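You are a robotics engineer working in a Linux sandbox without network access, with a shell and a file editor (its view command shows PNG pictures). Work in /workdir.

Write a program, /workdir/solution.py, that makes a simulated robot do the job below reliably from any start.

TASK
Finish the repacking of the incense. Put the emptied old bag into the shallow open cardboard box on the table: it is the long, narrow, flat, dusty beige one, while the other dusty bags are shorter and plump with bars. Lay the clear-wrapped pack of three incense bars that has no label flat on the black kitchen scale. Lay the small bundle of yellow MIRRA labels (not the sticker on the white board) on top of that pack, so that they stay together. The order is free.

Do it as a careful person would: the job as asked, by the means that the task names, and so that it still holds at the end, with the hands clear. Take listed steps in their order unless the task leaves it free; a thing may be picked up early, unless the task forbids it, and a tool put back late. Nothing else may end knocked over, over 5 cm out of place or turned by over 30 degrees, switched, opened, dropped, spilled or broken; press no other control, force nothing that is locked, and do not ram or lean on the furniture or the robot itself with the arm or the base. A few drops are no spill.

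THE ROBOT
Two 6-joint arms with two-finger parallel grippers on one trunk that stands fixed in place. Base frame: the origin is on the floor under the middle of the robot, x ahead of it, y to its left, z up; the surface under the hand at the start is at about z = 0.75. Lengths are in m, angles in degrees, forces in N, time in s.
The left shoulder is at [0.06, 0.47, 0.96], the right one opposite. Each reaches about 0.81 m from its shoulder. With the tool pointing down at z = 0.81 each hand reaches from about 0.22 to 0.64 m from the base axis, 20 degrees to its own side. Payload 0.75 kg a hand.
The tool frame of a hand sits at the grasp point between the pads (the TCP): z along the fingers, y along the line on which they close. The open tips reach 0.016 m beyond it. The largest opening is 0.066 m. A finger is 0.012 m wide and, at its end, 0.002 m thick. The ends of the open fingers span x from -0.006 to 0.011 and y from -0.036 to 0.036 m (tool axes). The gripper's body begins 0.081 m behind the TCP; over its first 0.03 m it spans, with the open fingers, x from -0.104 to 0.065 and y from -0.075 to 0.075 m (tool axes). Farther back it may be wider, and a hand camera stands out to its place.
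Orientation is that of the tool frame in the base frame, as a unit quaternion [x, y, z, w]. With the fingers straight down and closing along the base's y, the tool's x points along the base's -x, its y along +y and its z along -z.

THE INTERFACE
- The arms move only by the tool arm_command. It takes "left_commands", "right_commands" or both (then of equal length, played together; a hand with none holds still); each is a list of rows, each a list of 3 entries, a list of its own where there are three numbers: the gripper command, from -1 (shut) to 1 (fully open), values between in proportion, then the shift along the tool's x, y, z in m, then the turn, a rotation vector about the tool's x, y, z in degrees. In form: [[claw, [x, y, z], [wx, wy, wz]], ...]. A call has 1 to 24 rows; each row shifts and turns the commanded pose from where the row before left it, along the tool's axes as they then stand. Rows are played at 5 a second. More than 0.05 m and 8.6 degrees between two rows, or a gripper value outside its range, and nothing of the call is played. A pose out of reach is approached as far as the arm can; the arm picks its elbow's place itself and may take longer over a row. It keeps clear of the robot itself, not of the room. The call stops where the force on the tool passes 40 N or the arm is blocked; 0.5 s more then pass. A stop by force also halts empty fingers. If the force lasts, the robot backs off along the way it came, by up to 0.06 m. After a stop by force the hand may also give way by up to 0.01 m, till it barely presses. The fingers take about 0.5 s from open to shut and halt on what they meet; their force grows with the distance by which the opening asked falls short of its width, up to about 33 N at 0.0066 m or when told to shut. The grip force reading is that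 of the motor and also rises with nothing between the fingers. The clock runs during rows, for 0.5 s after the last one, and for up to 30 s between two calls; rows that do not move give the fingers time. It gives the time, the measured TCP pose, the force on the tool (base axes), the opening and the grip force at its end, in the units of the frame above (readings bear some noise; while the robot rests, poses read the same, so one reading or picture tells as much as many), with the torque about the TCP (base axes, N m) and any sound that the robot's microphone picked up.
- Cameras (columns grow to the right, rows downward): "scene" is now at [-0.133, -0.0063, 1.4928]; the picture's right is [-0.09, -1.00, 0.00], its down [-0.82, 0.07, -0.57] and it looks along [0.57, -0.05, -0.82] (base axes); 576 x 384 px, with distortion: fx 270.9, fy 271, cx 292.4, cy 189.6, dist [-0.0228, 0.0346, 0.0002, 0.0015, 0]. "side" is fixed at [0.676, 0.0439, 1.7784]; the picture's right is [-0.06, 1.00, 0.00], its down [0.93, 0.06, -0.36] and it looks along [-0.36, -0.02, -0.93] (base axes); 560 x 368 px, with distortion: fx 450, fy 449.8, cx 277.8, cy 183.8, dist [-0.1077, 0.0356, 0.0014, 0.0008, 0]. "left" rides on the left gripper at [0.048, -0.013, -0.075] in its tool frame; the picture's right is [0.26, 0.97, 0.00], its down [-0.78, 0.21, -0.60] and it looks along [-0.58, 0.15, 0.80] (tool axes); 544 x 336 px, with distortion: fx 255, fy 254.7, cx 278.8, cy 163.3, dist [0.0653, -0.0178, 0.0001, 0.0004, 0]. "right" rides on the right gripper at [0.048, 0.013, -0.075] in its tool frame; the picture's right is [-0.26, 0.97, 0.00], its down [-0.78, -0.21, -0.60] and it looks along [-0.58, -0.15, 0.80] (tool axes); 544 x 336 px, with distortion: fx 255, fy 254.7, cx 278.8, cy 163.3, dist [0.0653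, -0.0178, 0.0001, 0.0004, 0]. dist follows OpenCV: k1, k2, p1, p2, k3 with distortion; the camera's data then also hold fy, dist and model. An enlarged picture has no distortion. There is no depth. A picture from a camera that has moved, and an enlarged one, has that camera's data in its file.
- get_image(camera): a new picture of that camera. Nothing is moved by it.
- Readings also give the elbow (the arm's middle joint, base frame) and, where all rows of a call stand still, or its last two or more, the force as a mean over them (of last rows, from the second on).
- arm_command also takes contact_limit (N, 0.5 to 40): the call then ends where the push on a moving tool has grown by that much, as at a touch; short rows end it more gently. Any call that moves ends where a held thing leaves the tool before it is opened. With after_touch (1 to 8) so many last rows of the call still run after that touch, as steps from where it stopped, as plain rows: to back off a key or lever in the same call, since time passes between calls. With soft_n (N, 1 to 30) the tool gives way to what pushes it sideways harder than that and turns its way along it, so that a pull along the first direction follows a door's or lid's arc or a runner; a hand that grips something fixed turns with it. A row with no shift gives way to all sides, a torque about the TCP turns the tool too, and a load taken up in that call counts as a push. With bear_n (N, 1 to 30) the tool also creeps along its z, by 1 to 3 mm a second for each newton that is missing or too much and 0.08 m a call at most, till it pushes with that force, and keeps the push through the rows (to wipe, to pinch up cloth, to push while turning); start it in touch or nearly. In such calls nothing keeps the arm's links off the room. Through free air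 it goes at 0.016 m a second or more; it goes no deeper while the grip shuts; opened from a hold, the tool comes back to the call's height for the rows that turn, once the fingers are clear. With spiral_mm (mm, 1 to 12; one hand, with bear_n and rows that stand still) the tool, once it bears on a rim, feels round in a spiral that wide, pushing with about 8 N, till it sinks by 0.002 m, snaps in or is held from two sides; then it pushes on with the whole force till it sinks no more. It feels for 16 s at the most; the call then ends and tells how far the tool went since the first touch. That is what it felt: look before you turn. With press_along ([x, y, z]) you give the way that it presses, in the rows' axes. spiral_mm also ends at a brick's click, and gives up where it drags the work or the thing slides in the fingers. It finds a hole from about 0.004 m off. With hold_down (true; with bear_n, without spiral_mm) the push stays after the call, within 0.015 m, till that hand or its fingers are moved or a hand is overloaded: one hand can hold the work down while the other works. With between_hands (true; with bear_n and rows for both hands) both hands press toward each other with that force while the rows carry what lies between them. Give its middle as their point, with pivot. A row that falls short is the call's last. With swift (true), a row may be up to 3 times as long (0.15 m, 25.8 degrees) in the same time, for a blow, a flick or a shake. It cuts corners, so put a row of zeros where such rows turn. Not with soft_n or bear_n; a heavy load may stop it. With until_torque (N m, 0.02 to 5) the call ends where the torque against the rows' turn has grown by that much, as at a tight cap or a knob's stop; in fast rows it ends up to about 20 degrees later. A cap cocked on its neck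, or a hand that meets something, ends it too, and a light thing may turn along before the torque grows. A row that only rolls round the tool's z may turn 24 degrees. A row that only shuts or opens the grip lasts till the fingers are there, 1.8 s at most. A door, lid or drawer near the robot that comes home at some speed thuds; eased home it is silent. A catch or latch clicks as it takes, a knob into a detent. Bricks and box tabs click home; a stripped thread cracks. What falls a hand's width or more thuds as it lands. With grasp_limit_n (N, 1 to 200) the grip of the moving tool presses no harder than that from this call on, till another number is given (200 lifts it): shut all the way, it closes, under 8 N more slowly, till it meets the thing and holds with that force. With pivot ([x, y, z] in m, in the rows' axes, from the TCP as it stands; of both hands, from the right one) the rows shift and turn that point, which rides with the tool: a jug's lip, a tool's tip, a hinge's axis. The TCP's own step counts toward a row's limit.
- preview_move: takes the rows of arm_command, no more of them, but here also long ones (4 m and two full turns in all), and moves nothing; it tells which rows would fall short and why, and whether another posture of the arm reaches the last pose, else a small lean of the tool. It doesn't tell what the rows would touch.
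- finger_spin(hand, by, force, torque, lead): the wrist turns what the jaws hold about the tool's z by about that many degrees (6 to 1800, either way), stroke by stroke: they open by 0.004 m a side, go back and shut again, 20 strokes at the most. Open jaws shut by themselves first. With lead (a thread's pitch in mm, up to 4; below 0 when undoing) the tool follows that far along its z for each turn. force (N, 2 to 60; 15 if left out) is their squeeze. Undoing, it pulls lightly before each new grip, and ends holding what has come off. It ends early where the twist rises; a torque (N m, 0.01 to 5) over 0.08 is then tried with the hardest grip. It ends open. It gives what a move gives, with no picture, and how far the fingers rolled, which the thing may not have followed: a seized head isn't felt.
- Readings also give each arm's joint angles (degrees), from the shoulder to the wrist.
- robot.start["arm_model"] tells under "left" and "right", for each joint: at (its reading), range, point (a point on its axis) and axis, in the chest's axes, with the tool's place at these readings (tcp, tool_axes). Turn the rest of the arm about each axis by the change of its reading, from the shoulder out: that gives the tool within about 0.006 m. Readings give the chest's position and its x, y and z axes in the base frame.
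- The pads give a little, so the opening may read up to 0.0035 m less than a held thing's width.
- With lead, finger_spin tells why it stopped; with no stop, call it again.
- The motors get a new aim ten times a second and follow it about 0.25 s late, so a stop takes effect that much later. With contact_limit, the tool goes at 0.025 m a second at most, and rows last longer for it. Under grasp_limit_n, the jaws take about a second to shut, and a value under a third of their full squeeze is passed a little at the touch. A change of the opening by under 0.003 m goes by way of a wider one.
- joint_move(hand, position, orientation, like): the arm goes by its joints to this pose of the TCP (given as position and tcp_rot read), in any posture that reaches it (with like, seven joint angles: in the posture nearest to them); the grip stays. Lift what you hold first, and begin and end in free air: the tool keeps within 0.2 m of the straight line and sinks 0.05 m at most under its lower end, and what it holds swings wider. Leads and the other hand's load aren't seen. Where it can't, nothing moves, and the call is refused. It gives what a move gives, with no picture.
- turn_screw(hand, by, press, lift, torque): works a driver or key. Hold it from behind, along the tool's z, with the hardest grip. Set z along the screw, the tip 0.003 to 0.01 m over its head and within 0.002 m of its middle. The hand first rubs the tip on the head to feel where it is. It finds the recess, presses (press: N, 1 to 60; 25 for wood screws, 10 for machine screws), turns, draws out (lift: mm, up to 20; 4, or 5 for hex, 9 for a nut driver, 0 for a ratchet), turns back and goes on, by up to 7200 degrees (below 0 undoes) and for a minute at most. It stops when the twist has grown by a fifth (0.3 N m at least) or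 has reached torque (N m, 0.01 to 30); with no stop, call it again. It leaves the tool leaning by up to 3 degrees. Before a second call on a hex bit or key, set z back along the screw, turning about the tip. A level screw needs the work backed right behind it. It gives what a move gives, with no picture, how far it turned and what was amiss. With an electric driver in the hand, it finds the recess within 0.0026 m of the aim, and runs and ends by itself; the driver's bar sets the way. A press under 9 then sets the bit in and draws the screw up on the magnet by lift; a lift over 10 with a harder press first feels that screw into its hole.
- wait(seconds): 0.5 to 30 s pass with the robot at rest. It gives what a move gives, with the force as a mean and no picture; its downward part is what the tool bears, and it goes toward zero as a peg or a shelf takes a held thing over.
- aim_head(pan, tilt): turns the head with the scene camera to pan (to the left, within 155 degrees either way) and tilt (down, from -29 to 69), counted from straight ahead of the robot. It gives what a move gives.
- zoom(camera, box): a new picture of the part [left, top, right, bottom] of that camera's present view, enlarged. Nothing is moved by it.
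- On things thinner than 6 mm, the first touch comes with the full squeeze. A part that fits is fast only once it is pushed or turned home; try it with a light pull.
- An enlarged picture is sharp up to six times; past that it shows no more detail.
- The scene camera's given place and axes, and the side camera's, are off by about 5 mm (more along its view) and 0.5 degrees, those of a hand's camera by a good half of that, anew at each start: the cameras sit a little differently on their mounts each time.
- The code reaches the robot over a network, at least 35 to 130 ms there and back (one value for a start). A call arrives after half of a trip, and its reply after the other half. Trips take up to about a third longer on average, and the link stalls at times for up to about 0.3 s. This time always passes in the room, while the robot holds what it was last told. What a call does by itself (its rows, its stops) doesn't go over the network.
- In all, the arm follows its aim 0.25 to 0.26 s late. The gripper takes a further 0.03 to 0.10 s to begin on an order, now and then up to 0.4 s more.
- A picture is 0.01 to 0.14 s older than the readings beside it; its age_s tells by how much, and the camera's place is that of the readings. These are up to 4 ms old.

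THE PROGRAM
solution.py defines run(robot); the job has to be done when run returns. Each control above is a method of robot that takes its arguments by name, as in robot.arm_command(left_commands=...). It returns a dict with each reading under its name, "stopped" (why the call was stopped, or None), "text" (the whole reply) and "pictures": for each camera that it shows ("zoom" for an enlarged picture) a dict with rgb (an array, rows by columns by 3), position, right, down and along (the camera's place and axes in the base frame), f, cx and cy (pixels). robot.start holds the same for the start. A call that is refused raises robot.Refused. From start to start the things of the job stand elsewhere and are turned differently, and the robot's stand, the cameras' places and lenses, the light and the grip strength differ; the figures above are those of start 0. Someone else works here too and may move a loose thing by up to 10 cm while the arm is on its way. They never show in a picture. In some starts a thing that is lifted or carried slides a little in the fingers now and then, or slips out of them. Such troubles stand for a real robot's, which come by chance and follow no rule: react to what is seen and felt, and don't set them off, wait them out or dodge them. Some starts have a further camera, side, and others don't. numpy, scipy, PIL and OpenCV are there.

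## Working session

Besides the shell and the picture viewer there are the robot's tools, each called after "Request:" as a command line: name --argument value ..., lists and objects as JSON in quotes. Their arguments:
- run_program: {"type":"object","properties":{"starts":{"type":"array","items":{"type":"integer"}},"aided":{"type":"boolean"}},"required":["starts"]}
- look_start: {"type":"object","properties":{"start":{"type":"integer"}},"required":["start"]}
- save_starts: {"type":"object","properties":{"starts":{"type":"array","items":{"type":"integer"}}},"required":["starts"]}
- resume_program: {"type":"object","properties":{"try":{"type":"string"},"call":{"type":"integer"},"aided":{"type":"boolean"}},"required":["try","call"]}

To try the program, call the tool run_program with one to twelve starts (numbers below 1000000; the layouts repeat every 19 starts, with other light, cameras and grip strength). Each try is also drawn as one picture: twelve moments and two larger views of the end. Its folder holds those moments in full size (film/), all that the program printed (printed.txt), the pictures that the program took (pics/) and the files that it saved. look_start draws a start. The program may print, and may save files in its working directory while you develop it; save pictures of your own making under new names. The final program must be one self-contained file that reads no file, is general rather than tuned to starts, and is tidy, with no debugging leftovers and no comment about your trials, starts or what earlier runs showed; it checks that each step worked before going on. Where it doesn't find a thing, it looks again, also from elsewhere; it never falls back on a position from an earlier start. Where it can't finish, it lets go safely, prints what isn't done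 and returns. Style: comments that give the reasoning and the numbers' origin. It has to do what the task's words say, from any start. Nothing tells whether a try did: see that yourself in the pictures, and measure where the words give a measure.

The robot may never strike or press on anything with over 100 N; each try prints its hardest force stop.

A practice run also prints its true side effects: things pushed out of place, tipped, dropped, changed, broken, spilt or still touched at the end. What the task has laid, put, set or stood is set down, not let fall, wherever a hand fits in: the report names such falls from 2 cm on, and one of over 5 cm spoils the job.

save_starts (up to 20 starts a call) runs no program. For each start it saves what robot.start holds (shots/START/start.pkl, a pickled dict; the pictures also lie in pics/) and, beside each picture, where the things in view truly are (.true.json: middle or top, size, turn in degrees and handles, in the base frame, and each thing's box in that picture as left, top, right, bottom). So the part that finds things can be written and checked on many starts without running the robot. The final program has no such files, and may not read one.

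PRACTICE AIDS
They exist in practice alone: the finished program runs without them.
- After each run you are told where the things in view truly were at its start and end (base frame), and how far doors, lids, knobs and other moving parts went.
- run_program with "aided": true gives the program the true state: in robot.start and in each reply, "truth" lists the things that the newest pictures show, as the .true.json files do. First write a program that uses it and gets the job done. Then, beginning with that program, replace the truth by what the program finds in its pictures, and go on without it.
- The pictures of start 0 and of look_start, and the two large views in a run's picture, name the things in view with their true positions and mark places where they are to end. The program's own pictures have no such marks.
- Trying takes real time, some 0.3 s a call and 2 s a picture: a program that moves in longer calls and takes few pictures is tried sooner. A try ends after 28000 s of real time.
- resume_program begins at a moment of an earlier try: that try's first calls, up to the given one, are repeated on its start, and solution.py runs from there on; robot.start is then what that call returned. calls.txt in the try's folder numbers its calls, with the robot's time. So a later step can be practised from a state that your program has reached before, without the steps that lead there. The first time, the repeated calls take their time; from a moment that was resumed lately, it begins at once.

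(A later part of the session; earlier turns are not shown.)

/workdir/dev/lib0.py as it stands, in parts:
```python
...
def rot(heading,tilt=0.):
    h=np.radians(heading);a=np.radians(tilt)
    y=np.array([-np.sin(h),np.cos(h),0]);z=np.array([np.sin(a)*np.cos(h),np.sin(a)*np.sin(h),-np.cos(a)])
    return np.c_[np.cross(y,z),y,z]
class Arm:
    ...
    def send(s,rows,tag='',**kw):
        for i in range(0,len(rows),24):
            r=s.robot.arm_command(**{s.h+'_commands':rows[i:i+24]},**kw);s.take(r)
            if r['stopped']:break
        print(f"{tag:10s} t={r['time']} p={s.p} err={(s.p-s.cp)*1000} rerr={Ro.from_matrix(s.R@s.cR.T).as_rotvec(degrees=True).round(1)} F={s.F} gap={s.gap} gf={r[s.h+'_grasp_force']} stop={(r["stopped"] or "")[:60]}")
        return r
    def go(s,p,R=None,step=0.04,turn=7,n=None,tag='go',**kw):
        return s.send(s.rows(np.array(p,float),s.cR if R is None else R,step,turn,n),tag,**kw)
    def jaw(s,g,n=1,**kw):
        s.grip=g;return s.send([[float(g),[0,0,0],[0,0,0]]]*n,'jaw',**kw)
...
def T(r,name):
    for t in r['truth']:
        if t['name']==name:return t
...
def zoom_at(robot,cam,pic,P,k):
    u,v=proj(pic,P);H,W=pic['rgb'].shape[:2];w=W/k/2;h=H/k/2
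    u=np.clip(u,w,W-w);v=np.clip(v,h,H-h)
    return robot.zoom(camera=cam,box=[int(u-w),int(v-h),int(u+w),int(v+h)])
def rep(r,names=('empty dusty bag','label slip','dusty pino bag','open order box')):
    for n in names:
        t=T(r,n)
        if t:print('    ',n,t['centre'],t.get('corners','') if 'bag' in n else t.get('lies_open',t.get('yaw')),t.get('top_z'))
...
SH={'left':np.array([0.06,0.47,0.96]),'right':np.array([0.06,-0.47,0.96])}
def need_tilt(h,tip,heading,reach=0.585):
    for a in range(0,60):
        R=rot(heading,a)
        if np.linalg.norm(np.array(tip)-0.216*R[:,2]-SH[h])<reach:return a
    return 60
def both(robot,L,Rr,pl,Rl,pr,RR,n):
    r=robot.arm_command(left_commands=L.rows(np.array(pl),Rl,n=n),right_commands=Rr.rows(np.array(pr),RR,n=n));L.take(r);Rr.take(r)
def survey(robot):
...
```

View /workdir/dev/sheet.png

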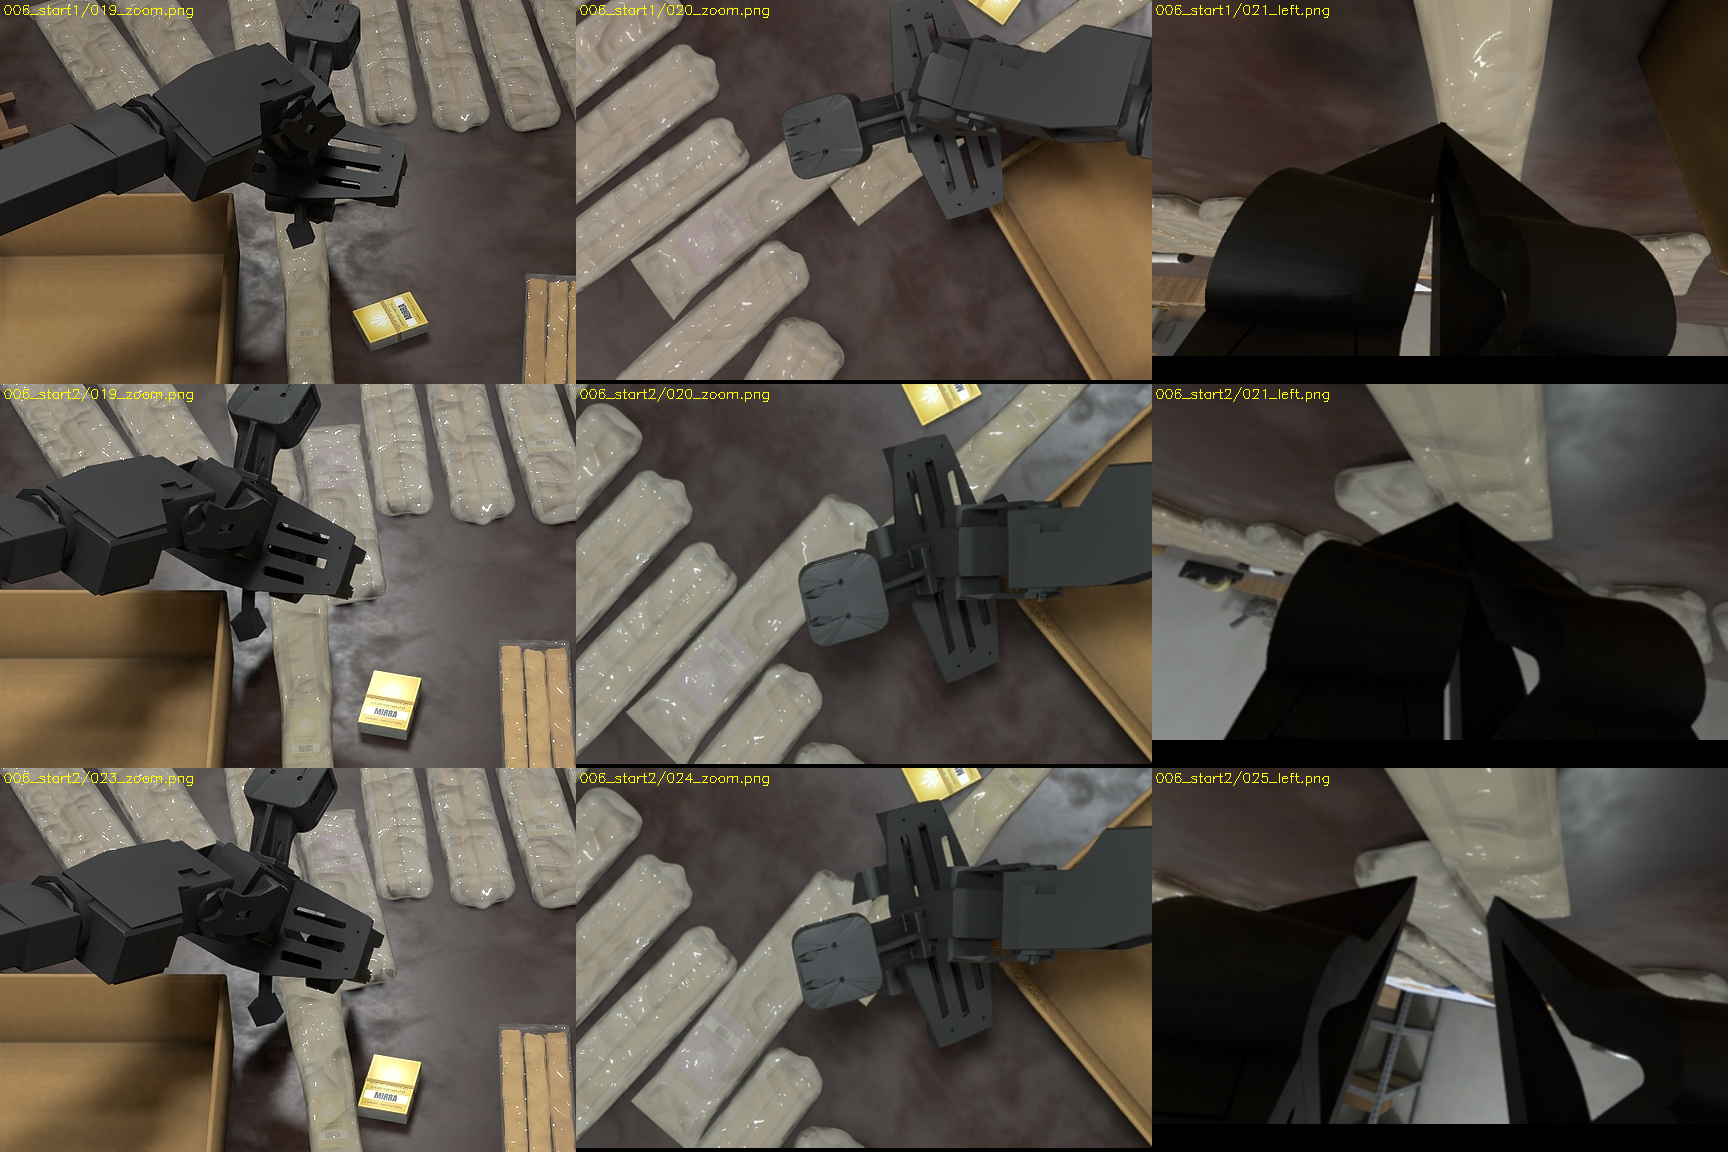

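```bash
cd /workdir; cat >> dev/lib0.py <<'E'
_log=open('log.txt','w')
def print(*a):
    _log.write(' '.join(str(x) for x in a)+'\n');_log.flush()
def tcp_for(tip,R):
    """TCP such that lowest edge of the fingertips is at tip"""
    p=np.array(tip,float)-0.016*R[:,2]-0.0025*R[:,0];p[2]+=0.0085*abs(R[2,0]);return p
def land(A,p,extra=0.008):
    rows=A.rows(p+[0,0,0.012],A.cR,step=0.04)+A.rows(p-[0,0,0.008+extra],A.cR,n=3)
    r=A.send(rows,'land');print('   nominal z',p[2].round(4),'got',A.p[2]);return r
E
cat > dev/e4.py <<'E'
def run(robot):
    L=Arm(robot,'left');Rr=Arm(robot,'right')
    both(robot,L,Rr,[0.30,0.45,1.08],rot(0),[0.30,-0.45,1.08],rot(0),9)
    sc,tr=survey(robot);sd=robot.start['pictures']['side']
    lab=T(tr,'bundle of mirra labels')['centre']
    V={(0.626,-0.117):'side',(0.561,-0.073):'fwd',(0.545,-0.071):'jerk',(0.46,0.035):'pinch2',(0.622,-0.085):'pinch2',(0.544,-0.059):'drag2',(0.457,-0.076):'push2',
       (0.617,0.122):'spread',(0.59,-0.117):'jerkup',(0.584,-0.116):'spread',(0.638,-0.105):'drag2',(0.63,-0.118):'jerkside'}[tuple(lab[:2])]
    print(V)
    c=np.array(T(tr,'empty dusty bag')['centre']);c[2]=0.75
    hook=c+[0.116,0.009,0]
    def look(tag,h='left'):
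        print(tag)
        r=zoom_at(robot,'scene',sc,hook-[0.05,0,0],3);rep(r,['empty dusty bag','dusty pino bag'])
        r=zoom_at(robot,'side',sd,hook,2.5);rep(r,['dusty pino bag','open order box']);robot.get_image(camera=h)
    def rad(h,p):
        d=np.array(p)-SH[h];return np.degrees(np.arctan2(d[1],d[0]))
    if V in('side','fwd','jerk','jerkup','jerkside'):
        g=c+([-0.10,-0.011,0] if V=='jerk' else [0.06,0.0,0]);hd=0
        a=need_tilt('left',g,hd);R=rot(hd,a);print(V,a)
        L.grip=0.48
        tcp=tcp_for(g,R)
        L.go(tcp+[0,-0.005,0.11],R,step=0.05,turn=8)
        land(L,tcp);robot.get_image(camera='left')
        L.cp;L.go(L.cp+[0,0,0.008],n=1)
        L.jaw(-1,2);look('shut')
        L.go(L.cp+[0,0,0.03],n=1)
        if V=='side':
            L.go(L.cp+[0,0.022,0.0],n=2);look('side')
            L.go(L.cp+[0,0.0,0.05],n=2);L.go(L.cp+[0,0.05,0.02],n=3);look('up')
        if V=='fwd':
            L.go(L.cp+[0.03,0.01,0.0],rot(hd,a+8),n=3);look('fwd')
            L.go(L.cp+[0,0.05,0.0],n=3);look('side')
        if V=='jerk':
            L.go(L.cp+[0.03,0,0.0],n=2);look('slack')
            L.go(L.cp+[-0.15,0,0.0],n=1,swift=True);look('jerk')
        if V=='jerkup':
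            L.go(L.cp+[0,0.02,0.145],n=1,swift=True);look('jerk')
        if V=='jerkside':
            L.go(L.cp+[-0.145,-0.01,0.02],n=1,swift=True);look('jerk')
    elif V=='spread':
        g=hook+[0.018,0.006,0];hd=0
        a=need_tilt('left',g+[0,-0.03,0],hd,0.592);R=rot(hd,a);print(V,a)
        R=Ro.from_rotvec([-5,0,0],degrees=True).as_matrix()@R
        L.grip=-1
        tcp=tcp_for(g,R)
        L.go(tcp+[0,0,0.11],R,step=0.05,turn=8)
        land(L,tcp,0.012);look('pin')
        for k in range(2):
            rows=[]
            for i in range(3):
                L.grip+=0.3;rows+=L.rows(L.cp-R[:,1]*0.3*0.033/2,R,n=1)
            L.send(rows,'spread');look('spread')
        L.go(L.cp+[0,0,0.11],n=3)
        L.go([0.35,0.40,1.0],rot(-10,10),step=0.05);look('end')
    else:
        gl=c+([0.135,-0.028,0.013] if V!='push2' else [0.08,-0.036,0.0]);gr=c+[-0.115,-0.009,0]
        hl=rad('left',gl);hr=rad('right',gr)
        al=need_tilt('left',gl+([0.045,0,0] if V=='push2' else 0),hl,0.592);ar=need_tilt('right',gr,hr);print(hl,al,hr,ar)
        Rl=rot(hl,al);RR=rot(hr,ar);pl=tcp_for(gl,Rl);pr=tcp_for(gr,RR)
        L.grip=-1;Rr.grip=0.2 if V=='pinch2' else -1
        both(robot,L,Rr,pl+[0,0,0.11],Rl,pr+[0,0,0.11],RR,14);look('hover','right')
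        land(L,pl,0.008 if V!='push2' else 0.002);land(Rr,pr,0.01);look('pinned');robot.get_image(camera='right')
        if V=='push2':
            L.go(L.cp+[0.058,0.006,0.008],n=5);look('pushed')
            L.go(L.cp+[-0.02,0,0.12],n=3)
            Rr.go(Rr.cp+[-0.04,0,0],n=3);look('pull','right')
        else:
            if V=='pinch2':
                Rr.jaw(-1,2);Rr.go(Rr.cp+[0,0,0.04],n=1);look('pinched','right')
            Rr.go(Rr.cp+[-0.04,-0.005,0],n=4);look('pull','right')
            Rr.go(Rr.cp+[-0.04,-0.005,0],n=4);look('pull','right')
            L.go(L.cp+[0,0,0.12],n=3)
            Rr.go(Rr.cp+[-0.03,0,0],n=3);look('pull','right')
E
cat dev/lib0.py dev/e4.py > solution.py
```

```text
(no output)
```

Request:
run_program --starts '[5,6,7,8,9,10,11,12,13,14,15,16]' --aided true

```text
start 5: the program ran to its end; ended at 19 s after 28 calls; force stops 0; side effects: old bag is still touched; picture: runs/007_start5/film.png
truly, at the start (base frame, m): empty dusty bag middle [0.504, 0.066, 0.756]; order box top [0.418, 0.226, 0.756], turned -89.0 degrees; unlabelled incense pack middle [0.36, -0.135, 0.756], turned 94.0 degrees; kitchen scale pan top [0.468, -0.3, 0.768], turned -90.0 degrees; bundle of mirra labels middle [0.626, -0.117, 0.755], turned -89.0 degrees; open order box middle [0.418, 0.226, 0.787], turned -89.0 degrees; label slip middle [0.479, 0.065, 0.751], its own corners [[0.455, 0.074, 0.751], [0.456, 0.053, 0.751], [0.504, 0.057, 0.751], [0.502, 0.077, 0.751]], 100% lying open; kitchen scale middle [0.45, -0.3, 0.759], turned -90.0 degrees; kitchen scale tare button middle [0.364, -0.355, 0.769], slid to -0.0 (shut 0.0, open 0.002); packing tape roll middle [0.387, -0.471, 0.774], turned -90.0 degrees; pino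 incense bar middle [0.69, 0.055, 0.756], turned -82.0 degrees; sealed bundle of cellophane bags middle [0.404, 0.421, 0.752], its own corners [[0.294, 0.518, 0.753], [0.262, 0.456, 0.753], [0.514, 0.324, 0.752], [0.547, 0.387, 0.753]], 100% lying open; pino incense bar middle [0.695, 0.039, 0.756], turned -82.0 degrees; new cellophane bag middle [0.399, 0.427, 0.755]; dusty pino bag middle [0.705, 0.049, 0.757]
truly, at the end (base frame, m): empty dusty bag middle [0.533, 0.091, 0.805]; order box top [0.41, 0.237, 0.757], turned -84.0 degrees; unlabelled incense pack middle [0.36, -0.135, 0.756], turned 94.0 degrees; kitchen scale pan top [0.468, -0.3, 0.768], turned -90.0 degrees; bundle of mirra labels middle [0.626, -0.117, 0.755], turned -89.0 degrees; label slip middle [0.497, 0.059, 0.791], its own corners [[0.477, 0.046, 0.779], [0.495, 0.035, 0.782], [0.516, 0.072, 0.803], [0.498, 0.084, 0.8]], 100% lying open; pino incense bar middle [0.66, 0.096, 0.776], turned -122.0 degrees; pino incense bar middle [0.655, 0.084, 0.767], turned -122.0 degrees; dusty pino bag middle [0.664, 0.086, 0.773]; pino label slip middle [0.701, 0.063, 0.772], its own corners [[0.69, 0.088, 0.783], [0.672, 0.064, 0.768], [0.713, 0.038, 0.762], [0.731, 0.063, 0.776]], 100% lying open; open order box middle [0.409, 0.237, 0.788], turned -84.0 degrees; canela incense bar middle [0.79, 0.123, 0.756], turned -79.0 degrees; canela incense bar middle [0.795, 0.11, 0.756], turned -79.0 degrees; palo santo incense bar middle [0.789, 0.204, 0.758], turned -63.0 degrees; dark brown glass tumbler middle [0.66, 0.375, 0.825], turned -90.0 degrees; dusty canela bag middle [0.805, 0.119, 0.757]
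truly, parts that move: kitchen scale tare button slides from 0 (shut) to 2 (open) mm: -0 at the start, -0 to -0 on the way, -0 at the end

start 6: the program ran to its end; ended at 16 s after 27 calls; force stops 0; side effects: order box is still touched; old bag is still touched; picture: runs/007_start6/film.png
truly, at the start (base frame, m): empty dusty bag middle [0.504, 0.066, 0.756]; order box top [0.418, 0.226, 0.756], turned -89.0 degrees; unlabelled incense pack middle [0.384, -0.078, 0.756], turned 66.0 degrees; kitchen scale pan top [0.468, -0.3, 0.768], turned -90.0 degrees; bundle of mirra labels middle [0.561, -0.073, 0.755], turned -55.0 degrees; open order box middle [0.418, 0.226, 0.787], turned -89.0 degrees; label slip middle [0.479, 0.065, 0.751], its own corners [[0.455, 0.074, 0.751], [0.456, 0.053, 0.751], [0.504, 0.057, 0.751], [0.502, 0.077, 0.751]], 100% lying open; kitchen scale tare button middle [0.364, -0.355, 0.769], slid to -0.0 (shut 0.0, open 0.002); kitchen scale middle [0.45, -0.3, 0.759], turned -90.0 degrees; sealed bundle of cellophane bags middle [0.404, 0.421, 0.752], its own corners [[0.294, 0.518, 0.753], [0.262, 0.456, 0.753], [0.514, 0.324, 0.752], [0.547, 0.387, 0.753]], 100% lying open; new cellophane bag middle [0.399, 0.427, 0.755]; packing tape roll middle [0.387, -0.471, 0.774], turned -90.0 degrees; pino incense bar middle [0.69, 0.055, 0.756], turned -82.0 degrees; crumpled empty bag middle [0.459, 0.482, 0.757]; dark brown glass tumbler middle [0.66, 0.375, 0.825], turned -90.0 degrees; pino incense bar middle [0.695, 0.039, 0.756], turned -82.0 degrees
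truly, at the end (base frame, m): empty dusty bag middle [0.535, 0.109, 0.757]; order box top [0.405, 0.245, 0.757], turned -81.0 degrees; unlabelled incense pack middle [0.384, -0.078, 0.756], turned 66.0 degrees; kitchen scale pan top [0.468, -0.3, 0.768], turned -90.0 degrees; bundle of mirra labels middle [0.561, -0.073, 0.755], turned -55.0 degrees; label slip middle [0.511, 0.11, 0.752], its own corners [[0.485, 0.114, 0.752], [0.49, 0.094, 0.752], [0.537, 0.105, 0.752], [0.532, 0.125, 0.752]], 100% lying open; pino incense bar middle [0.697, 0.075, 0.756], turned -101.0 degrees; pino incense bar middle [0.696, 0.06, 0.756], turned -102.0 degrees; dusty pino bag middle [0.709, 0.065, 0.758]; pino label slip middle [0.749, 0.055, 0.762], its own corners [[0.728, 0.076, 0.762], [0.722, 0.043, 0.762], [0.769, 0.034, 0.762], [0.775, 0.067, 0.762]], 100% lying open; canela incense bar middle [0.79, 0.125, 0.756], turned -81.0 degrees; canela incense bar middle [0.795, 0.111, 0.756], turned -81.0 degrees; open order box middle [0.405, 0.244, 0.788], turned -81.0 degrees; dusty canela bag middle [0.805, 0.121, 0.757]; palo santo incense bar middle [0.789, 0.204, 0.758], turned -63.0 degrees; palo santo incense bar middle [0.799, 0.189, 0.758], turned -63.0 degrees
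truly, parts that move: kitchen scale tare button slides from 0 (shut) to 2 (open) mm: -0 at the start, -0 to -0 on the way, -0 at the end

start 7: the program ran to its end; ended at 16 s after 27 calls; force stops 0; side effects: old bag is still touched; picture: runs/007_start7/film.png
truly, at the start (base frame, m): empty dusty bag middle [0.504, 0.066, 0.756]; order box top [0.418, 0.226, 0.756], turned -89.0 degrees; unlabelled incense pack middle [0.403, -0.077, 0.756], turned -54.0 degrees; kitchen scale pan top [0.468, -0.3, 0.768], turned -90.0 degrees; bundle of mirra labels middle [0.545, -0.071, 0.755], turned 111.0 degrees; open order box middle [0.418, 0.226, 0.787], turned -89.0 degrees; label slip middle [0.479, 0.065, 0.751], its own corners [[0.455, 0.074, 0.751], [0.456, 0.053, 0.751], [0.504, 0.057, 0.751], [0.502, 0.077, 0.751]], 100% lying open; kitchen scale middle [0.45, -0.3, 0.759], turned -90.0 degrees; kitchen scale tare button middle [0.364, -0.355, 0.769], slid to -0.0 (shut 0.0, open 0.002); sealed bundle of cellophane bags middle [0.404, 0.421, 0.752], its own corners [[0.294, 0.518, 0.753], [0.262, 0.456, 0.753], [0.514, 0.324, 0.752], [0.547, 0.387, 0.753]], 100% lying open; new cellophane bag middle [0.399, 0.427, 0.755]; packing tape roll middle [0.387, -0.471, 0.774], turned -90.0 degrees; crumpled empty bag middle [0.459, 0.482, 0.757]; dark brown glass tumbler middle [0.66, 0.375, 0.825], turned -90.0 degrees
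truly, at the end (base frame, m): empty dusty bag middle [0.377, 0.067, 0.764]; order box top [0.418, 0.226, 0.756], turned -89.0 degrees; unlabelled incense pack middle [0.403, -0.077, 0.756], turned -54.0 degrees; kitchen scale pan top [0.468, -0.3, 0.768], turned -90.0 degrees; bundle of mirra labels middle [0.545, -0.071, 0.755], turned 111.0 degrees; tape strip middle [0.25, 0.086, 0.75], turned -96.0 degrees; tape strip middle [0.25, 0.035, 0.75], turned -90.0 degrees; label slip middle [0.376, 0.069, 0.757], its own corners [[0.352, 0.078, 0.764], [0.353, 0.057, 0.764], [0.399, 0.06, 0.751], [0.398, 0.081, 0.751]], 100% lying open; open order box middle [0.418, 0.226, 0.787], turned -89.0 degrees; pino incense bar middle [0.559, 0.048, 0.756], turned -84.0 degrees; pino incense bar middle [0.565, 0.033, 0.756], turned -84.0 degrees; dusty pino bag middle [0.572, 0.041, 0.757]; pino label slip middle [0.574, 0.041, 0.762], its own corners [[0.548, 0.054, 0.762], [0.553, 0.02, 0.762], [0.6, 0.027, 0.762], [0.596, 0.061, 0.762]], 100% lying open; packing tape roll middle [0.387, -0.471, 0.774], turned -90.0 degrees; kitchen scale tare button middle [0.364, -0.355, 0.769], slid to -0.0 (shut 0.0, open 0.002); sealed bundle of cellophane bags middle [0.404, 0.421, 0.752], its own corners [[0.294, 0.518, 0.753], [0.262, 0.456, 0.753], [0.514, 0.324, 0.752], [0.547, 0.387, 0.753]], 100% lying open
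truly, parts that move: kitchen scale tare button slides from 0 (shut) to 2 (open) mm: -0 at the start, -0 to -0 on the way, -0 at the end

start 8: the program ran to its end; ended at 25 s after 38 calls; force stops 0; side effects: none; picture: runs/007_start8/film.png
truly, at the start (base frame, m): empty dusty bag middle [0.504, 0.116, 0.756]; order box top [0.418, 0.276, 0.756], turned -89.0 degrees; unlabelled incense pack middle [0.417, -0.047, 0.756], turned 97.0 degrees; kitchen scale pan top [0.468, -0.25, 0.768], turned -90.0 degrees; bundle of mirra labels middle [0.46, 0.035, 0.755], turned -143.0 degrees; open order box middle [0.418, 0.276, 0.787], turned -89.0 degrees; label slip middle [0.479, 0.115, 0.751], its own corners [[0.455, 0.124, 0.751], [0.456, 0.103, 0.751], [0.504, 0.107, 0.751], [0.502, 0.127, 0.751]], 100% lying open; kitchen scale middle [0.45, -0.25, 0.759], turned -90.0 degrees; kitchen scale tare button middle [0.364, -0.305, 0.769], slid to -0.0 (shut 0.0, open 0.002); sealed bundle of cellophane bags middle [0.404, 0.471, 0.752], its own corners [[0.294, 0.568, 0.753], [0.262, 0.506, 0.753], [0.514, 0.374, 0.752], [0.547, 0.437, 0.753]], 100% lying open; new cellophane bag middle [0.399, 0.477, 0.755]; packing tape roll middle [0.387, -0.421, 0.774], turned -90.0 degrees; dark brown glass tumbler middle [0.66, 0.425, 0.825], turned -90.0 degrees; pino incense bar middle [0.691, 0.105, 0.756], turned -82.0 degrees; pino incense bar middle [0.695, 0.089, 0.756], turned -82.0 degrees; dusty pino bag middle [0.705, 0.099, 0.757]
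truly, at the end (base frame, m): empty dusty bag middle [0.484, 0.079, 0.757]; order box top [0.418, 0.276, 0.756], turned -89.0 degrees; unlabelled incense pack middle [0.417, -0.047, 0.756], turned 97.0 degrees; kitchen scale pan top [0.468, -0.25, 0.768], turned -90.0 degrees; bundle of mirra labels middle [0.46, 0.035, 0.755], turned -143.0 degrees; tape strip middle [0.25, 0.085, 0.75], turned -90.0 degrees; tape strip middle [0.25, 0.136, 0.75], turned -96.0 degrees; pino incense bar middle [0.669, 0.104, 0.757], turned -70.0 degrees; dusty pino bag middle [0.682, 0.1, 0.757]; pino incense bar middle [0.688, 0.093, 0.757], turned -69.0 degrees; pino label slip middle [0.724, 0.114, 0.763], its own corners [[0.695, 0.121, 0.764], [0.708, 0.089, 0.763], [0.752, 0.107, 0.761], [0.74, 0.138, 0.764]], 100% lying open; label slip middle [0.46, 0.078, 0.753], its own corners [[0.435, 0.084, 0.755], [0.438, 0.064, 0.751], [0.486, 0.072, 0.752], [0.482, 0.093, 0.755]], 100% lying open; rosa incense bar middle [0.787, 0.064, 0.756], turned -84.0 degrees; rosa incense bar middle [0.791, 0.05, 0.756], turned -84.0 degrees; canela incense bar middle [0.782, 0.005, 0.758], turned -83.0 degrees; dusty rosa bag middle [0.802, 0.058, 0.757]
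truly, parts that move: kitchen scale tare button slides from 0 (shut) to 2 (open) mm: -0 at the start, -0 to -0 on the way, -0 at the end

start 9: the program ran to its end; ended at 24 s after 38 calls; force stops 0; side effects: old bag is still touched; picture: runs/007_start9/film.png
truly, at the start (base frame, m): empty dusty bag middle [0.504, 0.066, 0.756]; order box top [0.418, 0.226, 0.756], turned -89.0 degrees; unlabelled incense pack middle [0.375, -0.096, 0.756], turned -2.0 degrees; kitchen scale pan top [0.468, -0.3, 0.768], turned -90.0 degrees; bundle of mirra labels middle [0.622, -0.085, 0.755], turned -9.0 degrees; open order box middle [0.418, 0.226, 0.787], turned -89.0 degrees; label slip middle [0.479, 0.065, 0.751], its own corners [[0.455, 0.074, 0.751], [0.456, 0.053, 0.751], [0.504, 0.057, 0.751], [0.502, 0.077, 0.751]], 100% lying open; kitchen scale tare button middle [0.364, -0.355, 0.769], slid to -0.0 (shut 0.0, open 0.002); kitchen scale middle [0.45, -0.3, 0.759], turned -90.0 degrees; sealed bundle of cellophane bags middle [0.404, 0.421, 0.752], its own corners [[0.294, 0.518, 0.753], [0.262, 0.456, 0.753], [0.514, 0.324, 0.752], [0.547, 0.387, 0.753]], 100% lying open; new cellophane bag middle [0.399, 0.427, 0.755]; packing tape roll middle [0.387, -0.471, 0.774], turned -90.0 degrees
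truly, at the end (base frame, m): empty dusty bag middle [0.385, 0.048, 0.756]; order box top [0.418, 0.226, 0.756], turned -89.0 degrees; unlabelled incense pack middle [0.375, -0.096, 0.756], turned -2.0 degrees; kitchen scale pan top [0.468, -0.3, 0.768], turned -90.0 degrees; bundle of mirra labels middle [0.622, -0.085, 0.755], turned -9.0 degrees; tape strip middle [0.25, 0.035, 0.75], turned -90.0 degrees; tape strip middle [0.25, 0.086, 0.75], turned -96.0 degrees; label slip middle [0.377, 0.05, 0.751], its own corners [[0.352, 0.055, 0.752], [0.356, 0.035, 0.75], [0.403, 0.044, 0.751], [0.399, 0.065, 0.752]], 100% lying open; pino label slip middle [0.625, 0.049, 0.762], its own corners [[0.598, 0.061, 0.762], [0.605, 0.027, 0.762], [0.652, 0.037, 0.762], [0.645, 0.07, 0.762]], 100% lying open; dusty pino bag middle [0.584, 0.036, 0.757]; pino incense bar middle [0.578, 0.027, 0.756], turned -80.0 degrees; pino incense bar middle [0.574, 0.041, 0.756], turned -80.0 degrees; open order box middle [0.418, 0.226, 0.787], turned -89.0 degrees; rosa incense bar middle [0.787, 0.014, 0.756], turned -84.0 degrees; rosa incense bar middle [0.791, 0.0, 0.756], turned -84.0 degrees; dusty rosa bag middle [0.802, 0.008, 0.757]
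truly, parts that move: kitchen scale tare button slides from 0 (shut) to 2 (open) mm: -0 at the start, -0 to -0 on the way, -0 at the end

start 10: the program ran to its end; ended at 17 s after 33 calls; force stops 0; side effects: old bag is still touched; picture: runs/007_start10/film.png
truly, at the start (base frame, m): empty dusty bag middle [0.504, 0.067, 0.756]; order box top [0.418, 0.226, 0.756], turned -89.0 degrees; unlabelled incense pack middle [0.394, -0.082, 0.756], turned -29.0 degrees; kitchen scale pan top [0.468, -0.3, 0.768], turned -90.0 degrees; bundle of mirra labels middle [0.544, -0.059, 0.755], turned -165.0 degrees; open order box middle [0.418, 0.226, 0.787], turned -89.0 degrees; label slip middle [0.479, 0.065, 0.751], its own corners [[0.455, 0.074, 0.751], [0.456, 0.053, 0.751], [0.504, 0.057, 0.751], [0.502, 0.078, 0.751]], 100% lying open; kitchen scale tare button middle [0.364, -0.355, 0.769], slid to -0.0 (shut 0.0, open 0.002); sealed bundle of cellophane bags middle [0.404, 0.421, 0.752], its own corners [[0.294, 0.518, 0.753], [0.261, 0.456, 0.753], [0.514, 0.325, 0.752], [0.547, 0.387, 0.753]], 100% lying open; new cellophane bag middle [0.399, 0.427, 0.755]; kitchen scale middle [0.45, -0.3, 0.759], turned -90.0 degrees; pino incense bar middle [0.69, 0.055, 0.756], turned -82.0 degrees; pino incense bar middle [0.695, 0.04, 0.756], turned -82.0 degrees; dusty pino bag middle [0.705, 0.049, 0.757]
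truly, at the end (base frame, m): empty dusty bag middle [0.407, 0.057, 0.754]; order box top [0.418, 0.226, 0.756], turned -89.0 degrees; unlabelled incense pack middle [0.394, -0.082, 0.756], turned -29.0 degrees; kitchen scale pan top [0.468, -0.3, 0.768], turned -90.0 degrees; bundle of mirra labels middle [0.544, -0.059, 0.755], turned -165.0 degrees; tape strip middle [0.25, 0.035, 0.75], turned -90.0 degrees; tape strip middle [0.25, 0.086, 0.75], turned -96.0 degrees; label slip middle [0.44, 0.056, 0.75], its own corners [[0.415, 0.064, 0.75], [0.418, 0.043, 0.75], [0.466, 0.049, 0.751], [0.463, 0.07, 0.751]], 100% lying open; pino label slip middle [0.662, 0.049, 0.762], its own corners [[0.635, 0.06, 0.763], [0.643, 0.027, 0.762], [0.69, 0.039, 0.762], [0.682, 0.072, 0.763]], 100% lying open; dusty pino bag middle [0.609, 0.039, 0.757]; pino incense bar middle [0.595, 0.045, 0.756], turned -81.0 degrees; pino incense bar middle [0.599, 0.03, 0.756], turned -81.0 degrees; open order box middle [0.418, 0.226, 0.787], turned -89.0 degrees; rosa incense bar middle [0.787, 0.014, 0.756], turned -84.0 degrees; rosa incense bar middle [0.791, 0.0, 0.756], turned -84.0 degrees; dusty rosa bag middle [0.802, 0.008, 0.757]
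truly, parts that move: kitchen scale tare button slides from 0 (shut) to 2 (open) mm: -0 at the start, -0 to -0 on the way, -0 at the end

start 11: the program ran to its end; ended at 14 s after 29 calls; force stops 0; side effects: old bag is still touched; picture: runs/007_start11/film.png
truly, at the start (base frame, m): empty dusty bag middle [0.504, 0.067, 0.756]; order box top [0.418, 0.226, 0.756], turned -89.0 degrees; unlabelled incense pack middle [0.404, -0.146, 0.756], turned 92.0 degrees; kitchen scale pan top [0.468, -0.3, 0.768], turned -90.0 degrees; bundle of mirra labels middle [0.457, -0.076, 0.755], turned 95.0 degrees; kitchen scale middle [0.45, -0.3, 0.759], turned -90.0 degrees; kitchen scale tare button middle [0.364, -0.355, 0.769], slid to -0.0 (shut 0.0, open 0.002); packing tape roll middle [0.387, -0.471, 0.774], turned -90.0 degrees; open order box middle [0.418, 0.226, 0.787], turned -89.0 degrees; label slip middle [0.479, 0.065, 0.751], its own corners [[0.455, 0.074, 0.751], [0.456, 0.053, 0.751], [0.504, 0.057, 0.751], [0.502, 0.078, 0.751]], 100% lying open
truly, at the end (base frame, m): empty dusty bag middle [0.478, 0.068, 0.754]; order box top [0.418, 0.226, 0.756], turned -89.0 degrees; unlabelled incense pack middle [0.404, -0.146, 0.756], turned 92.0 degrees; kitchen scale pan top [0.468, -0.3, 0.768], turned -90.0 degrees; bundle of mirra labels middle [0.457, -0.076, 0.755], turned 95.0 degrees; label slip middle [0.45, 0.065, 0.75], its own corners [[0.425, 0.075, 0.75], [0.426, 0.054, 0.751], [0.474, 0.055, 0.75], [0.473, 0.076, 0.75]], 100% lying open; open order box middle [0.418, 0.226, 0.787], turned -89.0 degrees; pino incense bar middle [0.665, 0.055, 0.756], turned -81.0 degrees; pino incense bar middle [0.67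, 0.04, 0.756], turned -82.0 degrees; dusty pino bag middle [0.68, 0.049, 0.757]; pino label slip middle [0.719, 0.059, 0.762], its own corners [[0.693, 0.072, 0.763], [0.698, 0.038, 0.762], [0.745, 0.046, 0.762], [0.74, 0.079, 0.763]], 100% lying open; rosa incense bar middle [0.787, 0.014, 0.756], turned -84.0 degrees; rosa incense bar middle [0.791, 0.0, 0.756], turned -84.0 degrees; dusty rosa bag middle [0.802, 0.008, 0.757]; canela incense bar middle [0.782, -0.045, 0.758], turned -83.0 degrees; canela incense bar middle [0.795, 0.11, 0.756], turned -79.0 degrees
truly, parts that move: kitchen scale tare button slides from 0 (shut) to 2 (open) mm: -0 at the start, -0 to -0 on the way, -0 at the end

start 12: the program ran to its end; ended at 16 s after 28 calls; force stops 0; side effects: none; picture: runs/007_start12/film.png
truly, at the start (base frame, m): empty dusty bag middle [0.554, 0.216, 0.756]; order box top [0.468, 0.376, 0.756], turned -89.0 degrees; unlabelled incense pack middle [0.379, 0.015, 0.756], turned 69.0 degrees; kitchen scale pan top [0.518, -0.15, 0.768], turned -90.0 degrees; bundle of mirra labels middle [0.617, 0.122, 0.755], turned -101.0 degrees; tape strip middle [0.3, 0.236, 0.75], turned -96.0 degrees; open order box middle [0.468, 0.376, 0.787], turned -89.0 degrees; kitchen scale tare button middle [0.414, -0.205, 0.769], slid to -0.0 (shut 0.0, open 0.002); label slip middle [0.529, 0.215, 0.751], its own corners [[0.505, 0.224, 0.751], [0.506, 0.203, 0.751], [0.554, 0.207, 0.751], [0.553, 0.227, 0.751]], 100% lying open; kitchen scale middle [0.5, -0.15, 0.759], turned -90.0 degrees; packing tape roll middle [0.437, -0.321, 0.774], turned -90.0 degrees
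truly, at the end (base frame, m): empty dusty bag middle [0.559, 0.208, 0.756]; order box top [0.468, 0.376, 0.756], turned -89.0 degrees; unlabelled incense pack middle [0.379, 0.015, 0.756], turned 69.0 degrees; kitchen scale pan top [0.518, -0.15, 0.768], turned -90.0 degrees; bundle of mirra labels middle [0.617, 0.122, 0.755], turned -101.0 degrees; open order box middle [0.468, 0.376, 0.787], turned -89.0 degrees; new cellophane bag middle [0.449, 0.577, 0.755]; sealed bundle of cellophane bags middle [0.454, 0.571, 0.752], its own corners [[0.344, 0.668, 0.753], [0.312, 0.606, 0.753], [0.564, 0.474, 0.752], [0.597, 0.537, 0.753]], 100% lying open; packing tape roll middle [0.437, -0.321, 0.774], turned -90.0 degrees; label slip middle [0.534, 0.209, 0.751], its own corners [[0.511, 0.22, 0.752], [0.51, 0.199, 0.751], [0.558, 0.197, 0.751], [0.559, 0.218, 0.752]], 100% lying open; crumpled empty bag middle [0.509, 0.632, 0.757]; new cellophane bag middle [0.488, -0.525, 0.75]; crumpled empty bag middle [0.448, 0.702, 0.762]; new cellophane bag middle [0.488, -0.605, 0.75]; kitchen scale tare button middle [0.414, -0.205, 0.769], slid to -0.0 (shut 0.0, open 0.002); dark brown glass tumbler middle [0.71, 0.525, 0.825], turned -90.0 degrees
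truly, parts that move: kitchen scale tare button slides from 0 (shut) to 2 (open) mm: -0 at the start, -0 to -0 on the way, -0 at the end

start 13: the program ran to its end; ended at 13 s after 23 calls; force stops 1, the hardest at 40 N; side effects: old bag is still touched; picture: runs/007_start13/film.png
truly, at the start (base frame, m): empty dusty bag middle [0.504, 0.066, 0.756]; order box top [0.418, 0.226, 0.756], turned -89.0 degrees; unlabelled incense pack middle [0.361, -0.134, 0.756], turned -84.0 degrees; kitchen scale pan top [0.468, -0.3, 0.768], turned -90.0 degrees; bundle of mirra labels middle [0.59, -0.117, 0.755], turned -73.0 degrees; open order box middle [0.418, 0.226, 0.787], turned -89.0 degrees; label slip middle [0.479, 0.065, 0.751], its own corners [[0.455, 0.074, 0.751], [0.456, 0.053, 0.751], [0.504, 0.057, 0.751], [0.502, 0.077, 0.751]], 100% lying open; kitchen scale tare button middle [0.364, -0.355, 0.769], slid to -0.0 (shut 0.0, open 0.002); kitchen scale middle [0.45, -0.3, 0.759], turned -90.0 degrees; sealed bundle of cellophane bags middle [0.404, 0.421, 0.752], its own corners [[0.294, 0.518, 0.753], [0.262, 0.456, 0.753], [0.514, 0.324, 0.752], [0.547, 0.387, 0.753]], 100% lying open; new cellophane bag middle [0.399, 0.427, 0.755]; packing tape roll middle [0.387, -0.471, 0.774], turned -90.0 degrees; pino incense bar middle [0.69, 0.055, 0.756], turned -82.0 degrees; pino incense bar middle [0.695, 0.039, 0.756], turned -82.0 degrees; dusty pino bag middle [0.705, 0.049, 0.757]
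truly, at the end (base frame, m): empty dusty bag middle [0.501, 0.081, 0.793]; order box top [0.418, 0.226, 0.756], turned -89.0 degrees; unlabelled incense pack middle [0.361, -0.134, 0.756], turned -84.0 degrees; kitchen scale pan top [0.468, -0.3, 0.768], turned -90.0 degrees; bundle of mirra labels middle [0.59, -0.117, 0.755], turned -73.0 degrees; label slip middle [0.482, 0.08, 0.797], its own corners [[0.458, 0.087, 0.791], [0.461, 0.066, 0.789], [0.507, 0.073, 0.803], [0.503, 0.094, 0.805]], 100% lying open; pino incense bar middle [0.663, 0.072, 0.767], turned -98.0 degrees; pino incense bar middle [0.662, 0.058, 0.761], turned -98.0 degrees; dusty pino bag middle [0.674, 0.064, 0.765]; pino label slip middle [0.712, 0.053, 0.769], its own corners [[0.689, 0.071, 0.775], [0.687, 0.04, 0.762], [0.735, 0.035, 0.765], [0.737, 0.068, 0.774]], 100% lying open; open order box middle [0.418, 0.226, 0.787], turned -89.0 degrees; canela incense bar middle [0.79, 0.123, 0.756], turned -79.0 degrees; rosa incense bar middle [0.787, 0.014, 0.756], turned -84.0 degrees; dusty canela bag middle [0.805, 0.119, 0.757]; rosa incense bar middle [0.791, 0.0, 0.756], turned -84.0 degrees; dusty rosa bag middle [0.802, 0.008, 0.757]
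truly, parts that move: kitchen scale tare button slides from 0 (shut) to 2 (open) mm: -0 at the start, -0 to -0 on the way, -0 at the end

start 14: the program ran to its end; ended at 16 s after 28 calls; force stops 0; side effects: none; picture: runs/007_start14/film.png
truly, at the start (base frame, m): empty dusty bag middle [0.504, 0.066, 0.756]; order box top [0.418, 0.226, 0.756], turned -89.0 degrees; unlabelled incense pack middle [0.45, -0.063, 0.756], turned 171.0 degrees; kitchen scale pan top [0.468, -0.3, 0.768], turned -90.0 degrees; bundle of mirra labels middle [0.584, -0.116, 0.755], turned 140.0 degrees; open order box middle [0.418, 0.226, 0.787], turned -89.0 degrees; label slip middle [0.479, 0.065, 0.751], its own corners [[0.455, 0.074, 0.751], [0.456, 0.053, 0.751], [0.504, 0.057, 0.751], [0.502, 0.077, 0.751]], 100% lying open; kitchen scale tare button middle [0.364, -0.355, 0.769], slid to -0.0 (shut 0.0, open 0.002); kitchen scale middle [0.45, -0.3, 0.759], turned -90.0 degrees; packing tape roll middle [0.387, -0.471, 0.774], turned -90.0 degrees; sealed bundle of cellophane bags middle [0.404, 0.421, 0.752], its own corners [[0.294, 0.518, 0.753], [0.262, 0.456, 0.753], [0.514, 0.324, 0.752], [0.547, 0.387, 0.753]], 100% lying open; new cellophane bag middle [0.399, 0.427, 0.755]; pino incense bar middle [0.69, 0.055, 0.756], turned -82.0 degrees; pino incense bar middle [0.695, 0.039, 0.756], turned -82.0 degrees
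truly, at the end (base frame, m): empty dusty bag middle [0.504, 0.066, 0.756]; order box top [0.408, 0.219, 0.756], turned -90.0 degrees; unlabelled incense pack middle [0.45, -0.063, 0.756], turned 171.0 degrees; kitchen scale pan top [0.468, -0.3, 0.768], turned -90.0 degrees; bundle of mirra labels middle [0.584, -0.116, 0.755], turned 140.0 degrees; new cellophane bag middle [0.399, 0.427, 0.755]; sealed bundle of cellophane bags middle [0.404, 0.421, 0.752], its own corners [[0.294, 0.518, 0.753], [0.262, 0.456, 0.753], [0.514, 0.324, 0.752], [0.547, 0.387, 0.753]], 100% lying open; crumpled empty bag middle [0.459, 0.482, 0.757]; crumpled empty bag middle [0.398, 0.552, 0.762]; open order box middle [0.408, 0.218, 0.787], turned -90.0 degrees; packing tape roll middle [0.387, -0.471, 0.774], turned -90.0 degrees; kitchen scale tare button middle [0.364, -0.355, 0.769], slid to -0.0 (shut 0.0, open 0.002); dark brown glass tumbler middle [0.66, 0.375, 0.825], turned -90.0 degrees; kitchen scale middle [0.45, -0.3, 0.759], turned -90.0 degrees; wooden lattice trivet middle [0.66, 0.375, 0.756], turned -66.0 degrees; mobile phone middle [0.525, -0.565, 0.754], turned -82.0 degrees
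truly, parts that move: kitchen scale tare button slides from 0 (shut) to 2 (open) mm: -0 at the start, -0 to -0 on the way, -0 at the end

start 15: the program ran to its end; ended at 17 s after 33 calls; force stops 0; side effects: bag pino bar1 was pushed out of place; bag pino bar2 was pushed out of place; bag pino was pushed out of place; bag pino slip was pushed out of place; old bag is still touched; picture: runs/007_start15/film.png
truly, at the start (base frame, m): empty dusty bag middle [0.554, 0.116, 0.756]; order box top [0.456, 0.272, 0.756], turned -92.0 degrees; unlabelled incense pack middle [0.454, -0.057, 0.756], turned -38.0 degrees; kitchen scale pan top [0.518, -0.25, 0.768], turned -90.0 degrees; bundle of mirra labels middle [0.638, -0.105, 0.755], turned -2.0 degrees; kitchen scale tare button middle [0.414, -0.305, 0.769], slid to -0.0 (shut 0.0, open 0.002); kitchen scale middle [0.5, -0.25, 0.759], turned -90.0 degrees; open order box middle [0.456, 0.272, 0.787], turned -92.0 degrees; label slip middle [0.529, 0.115, 0.751], its own corners [[0.505, 0.124, 0.751], [0.506, 0.103, 0.751], [0.554, 0.107, 0.751], [0.552, 0.127, 0.751]], 100% lying open; packing tape roll middle [0.437, -0.421, 0.774], turned -90.0 degrees
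truly, at the end (base frame, m): empty dusty bag middle [0.482, 0.1, 0.754]; order box top [0.456, 0.272, 0.756], turned -92.0 degrees; unlabelled incense pack middle [0.454, -0.057, 0.756], turned -38.0 degrees; kitchen scale pan top [0.518, -0.25, 0.768], turned -90.0 degrees; bundle of mirra labels middle [0.638, -0.105, 0.755], turned -2.0 degrees; tape strip middle [0.3, 0.085, 0.75], turned -90.0 degrees; tape strip middle [0.3, 0.136, 0.75], turned -96.0 degrees; label slip middle [0.457, 0.1, 0.754], its own corners [[0.432, 0.109, 0.756], [0.434, 0.089, 0.751], [0.481, 0.091, 0.752], [0.48, 0.112, 0.757]], 100% lying open; dusty pino bag middle [0.683, 0.107, 0.757]; pino incense bar middle [0.689, 0.1, 0.756], turned -72.0 degrees; pino incense bar middle [0.68, 0.113, 0.756], turned -72.0 degrees; pino label slip middle [0.735, 0.122, 0.762], its own corners [[0.708, 0.134, 0.762], [0.715, 0.101, 0.762], [0.762, 0.111, 0.762], [0.755, 0.144, 0.762]], 100% lying open; rosa incense bar middle [0.837, 0.064, 0.756], turned -84.0 degrees; rosa incense bar middle [0.841, 0.05, 0.756], turned -84.0 degrees; canela incense bar middle [0.832, 0.005, 0.758], turned -83.0 degrees; dusty rosa bag middle [0.852, 0.058, 0.757]
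truly, parts that move: kitchen scale tare button slides from 0 (shut) to 2 (open) mm: -0 at the start, -0 to -0 on the way, -0 at the end

start 16: the program ran to its end; ended at 13 s after 23 calls; force stops 0; side effects: old bag is still touched; picture: runs/007_start16/film.png
truly, at the start (base frame, m): empty dusty bag middle [0.554, 0.066, 0.756]; order box top [0.468, 0.226, 0.756], turned -89.0 degrees; unlabelled incense pack middle [0.437, -0.093, 0.756], turned -106.0 degrees; kitchen scale pan top [0.518, -0.3, 0.768], turned -90.0 degrees; bundle of mirra labels middle [0.63, -0.118, 0.755], turned -166.0 degrees; kitchen scale tare button middle [0.414, -0.355, 0.769], slid to -0.0 (shut 0.0, open 0.002); kitchen scale middle [0.5, -0.3, 0.759], turned -90.0 degrees; tape strip middle [0.3, 0.086, 0.75], turned -96.0 degrees; open order box middle [0.468, 0.226, 0.787], turned -89.0 degrees; label slip middle [0.529, 0.065, 0.751], its own corners [[0.505, 0.074, 0.751], [0.506, 0.053, 0.751], [0.554, 0.057, 0.751], [0.552, 0.077, 0.751]], 100% lying open; packing tape roll middle [0.437, -0.471, 0.774], turned -90.0 degrees; sealed bundle of cellophane bags middle [0.454, 0.421, 0.752], its own corners [[0.344, 0.518, 0.753], [0.312, 0.456, 0.753], [0.564, 0.324, 0.752], [0.597, 0.387, 0.753]], 100% lying open; new cellophane bag middle [0.449, 0.427, 0.755]
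truly, at the end (base frame, m): empty dusty bag middle [0.418, 0.066, 0.772]; order box top [0.466, 0.231, 0.756], turned -88.0 degrees; unlabelled incense pack middle [0.437, -0.093, 0.756], turned -106.0 degrees; kitchen scale pan top [0.518, -0.3, 0.768], turned -90.0 degrees; bundle of mirra labels middle [0.63, -0.118, 0.755], turned -166.0 degrees; label slip middle [0.405, 0.061, 0.771], its own corners [[0.38, 0.068, 0.765], [0.382, 0.048, 0.769], [0.429, 0.054, 0.776], [0.427, 0.074, 0.773]], 100% lying open; pino incense bar middle [0.596, 0.064, 0.761], turned -86.0 degrees; pino incense bar middle [0.599, 0.049, 0.757], turned -86.0 degrees; dusty pino bag middle [0.611, 0.055, 0.76]; open order box middle [0.466, 0.23, 0.787], turned -88.0 degrees; pino label slip middle [0.66, 0.059, 0.765], its own corners [[0.633, 0.071, 0.767], [0.64, 0.038, 0.762], [0.687, 0.047, 0.763], [0.681, 0.08, 0.768]], 100% lying open; packing tape roll middle [0.437, -0.471, 0.774], turned -90.0 degrees; kitchen scale tare button middle [0.414, -0.355, 0.769], slid to -0.0 (shut 0.0, open 0.002); sealed bundle of cellophane bags middle [0.454, 0.421, 0.752], its own corners [[0.344, 0.518, 0.753], [0.312, 0.456, 0.753], [0.564, 0.325, 0.752], [0.597, 0.387, 0.753]], 100% lying open; new cellophane bag middle [0.449, 0.427, 0.755]; rosa incense bar middle [0.837, 0.014, 0.756], turned -84.0 degrees
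truly, parts that move: kitchen scale tare button slides from 0 (shut) to 2 (open) mm: -0 at the start, -0 to -0 on the way, -0 at the end
```

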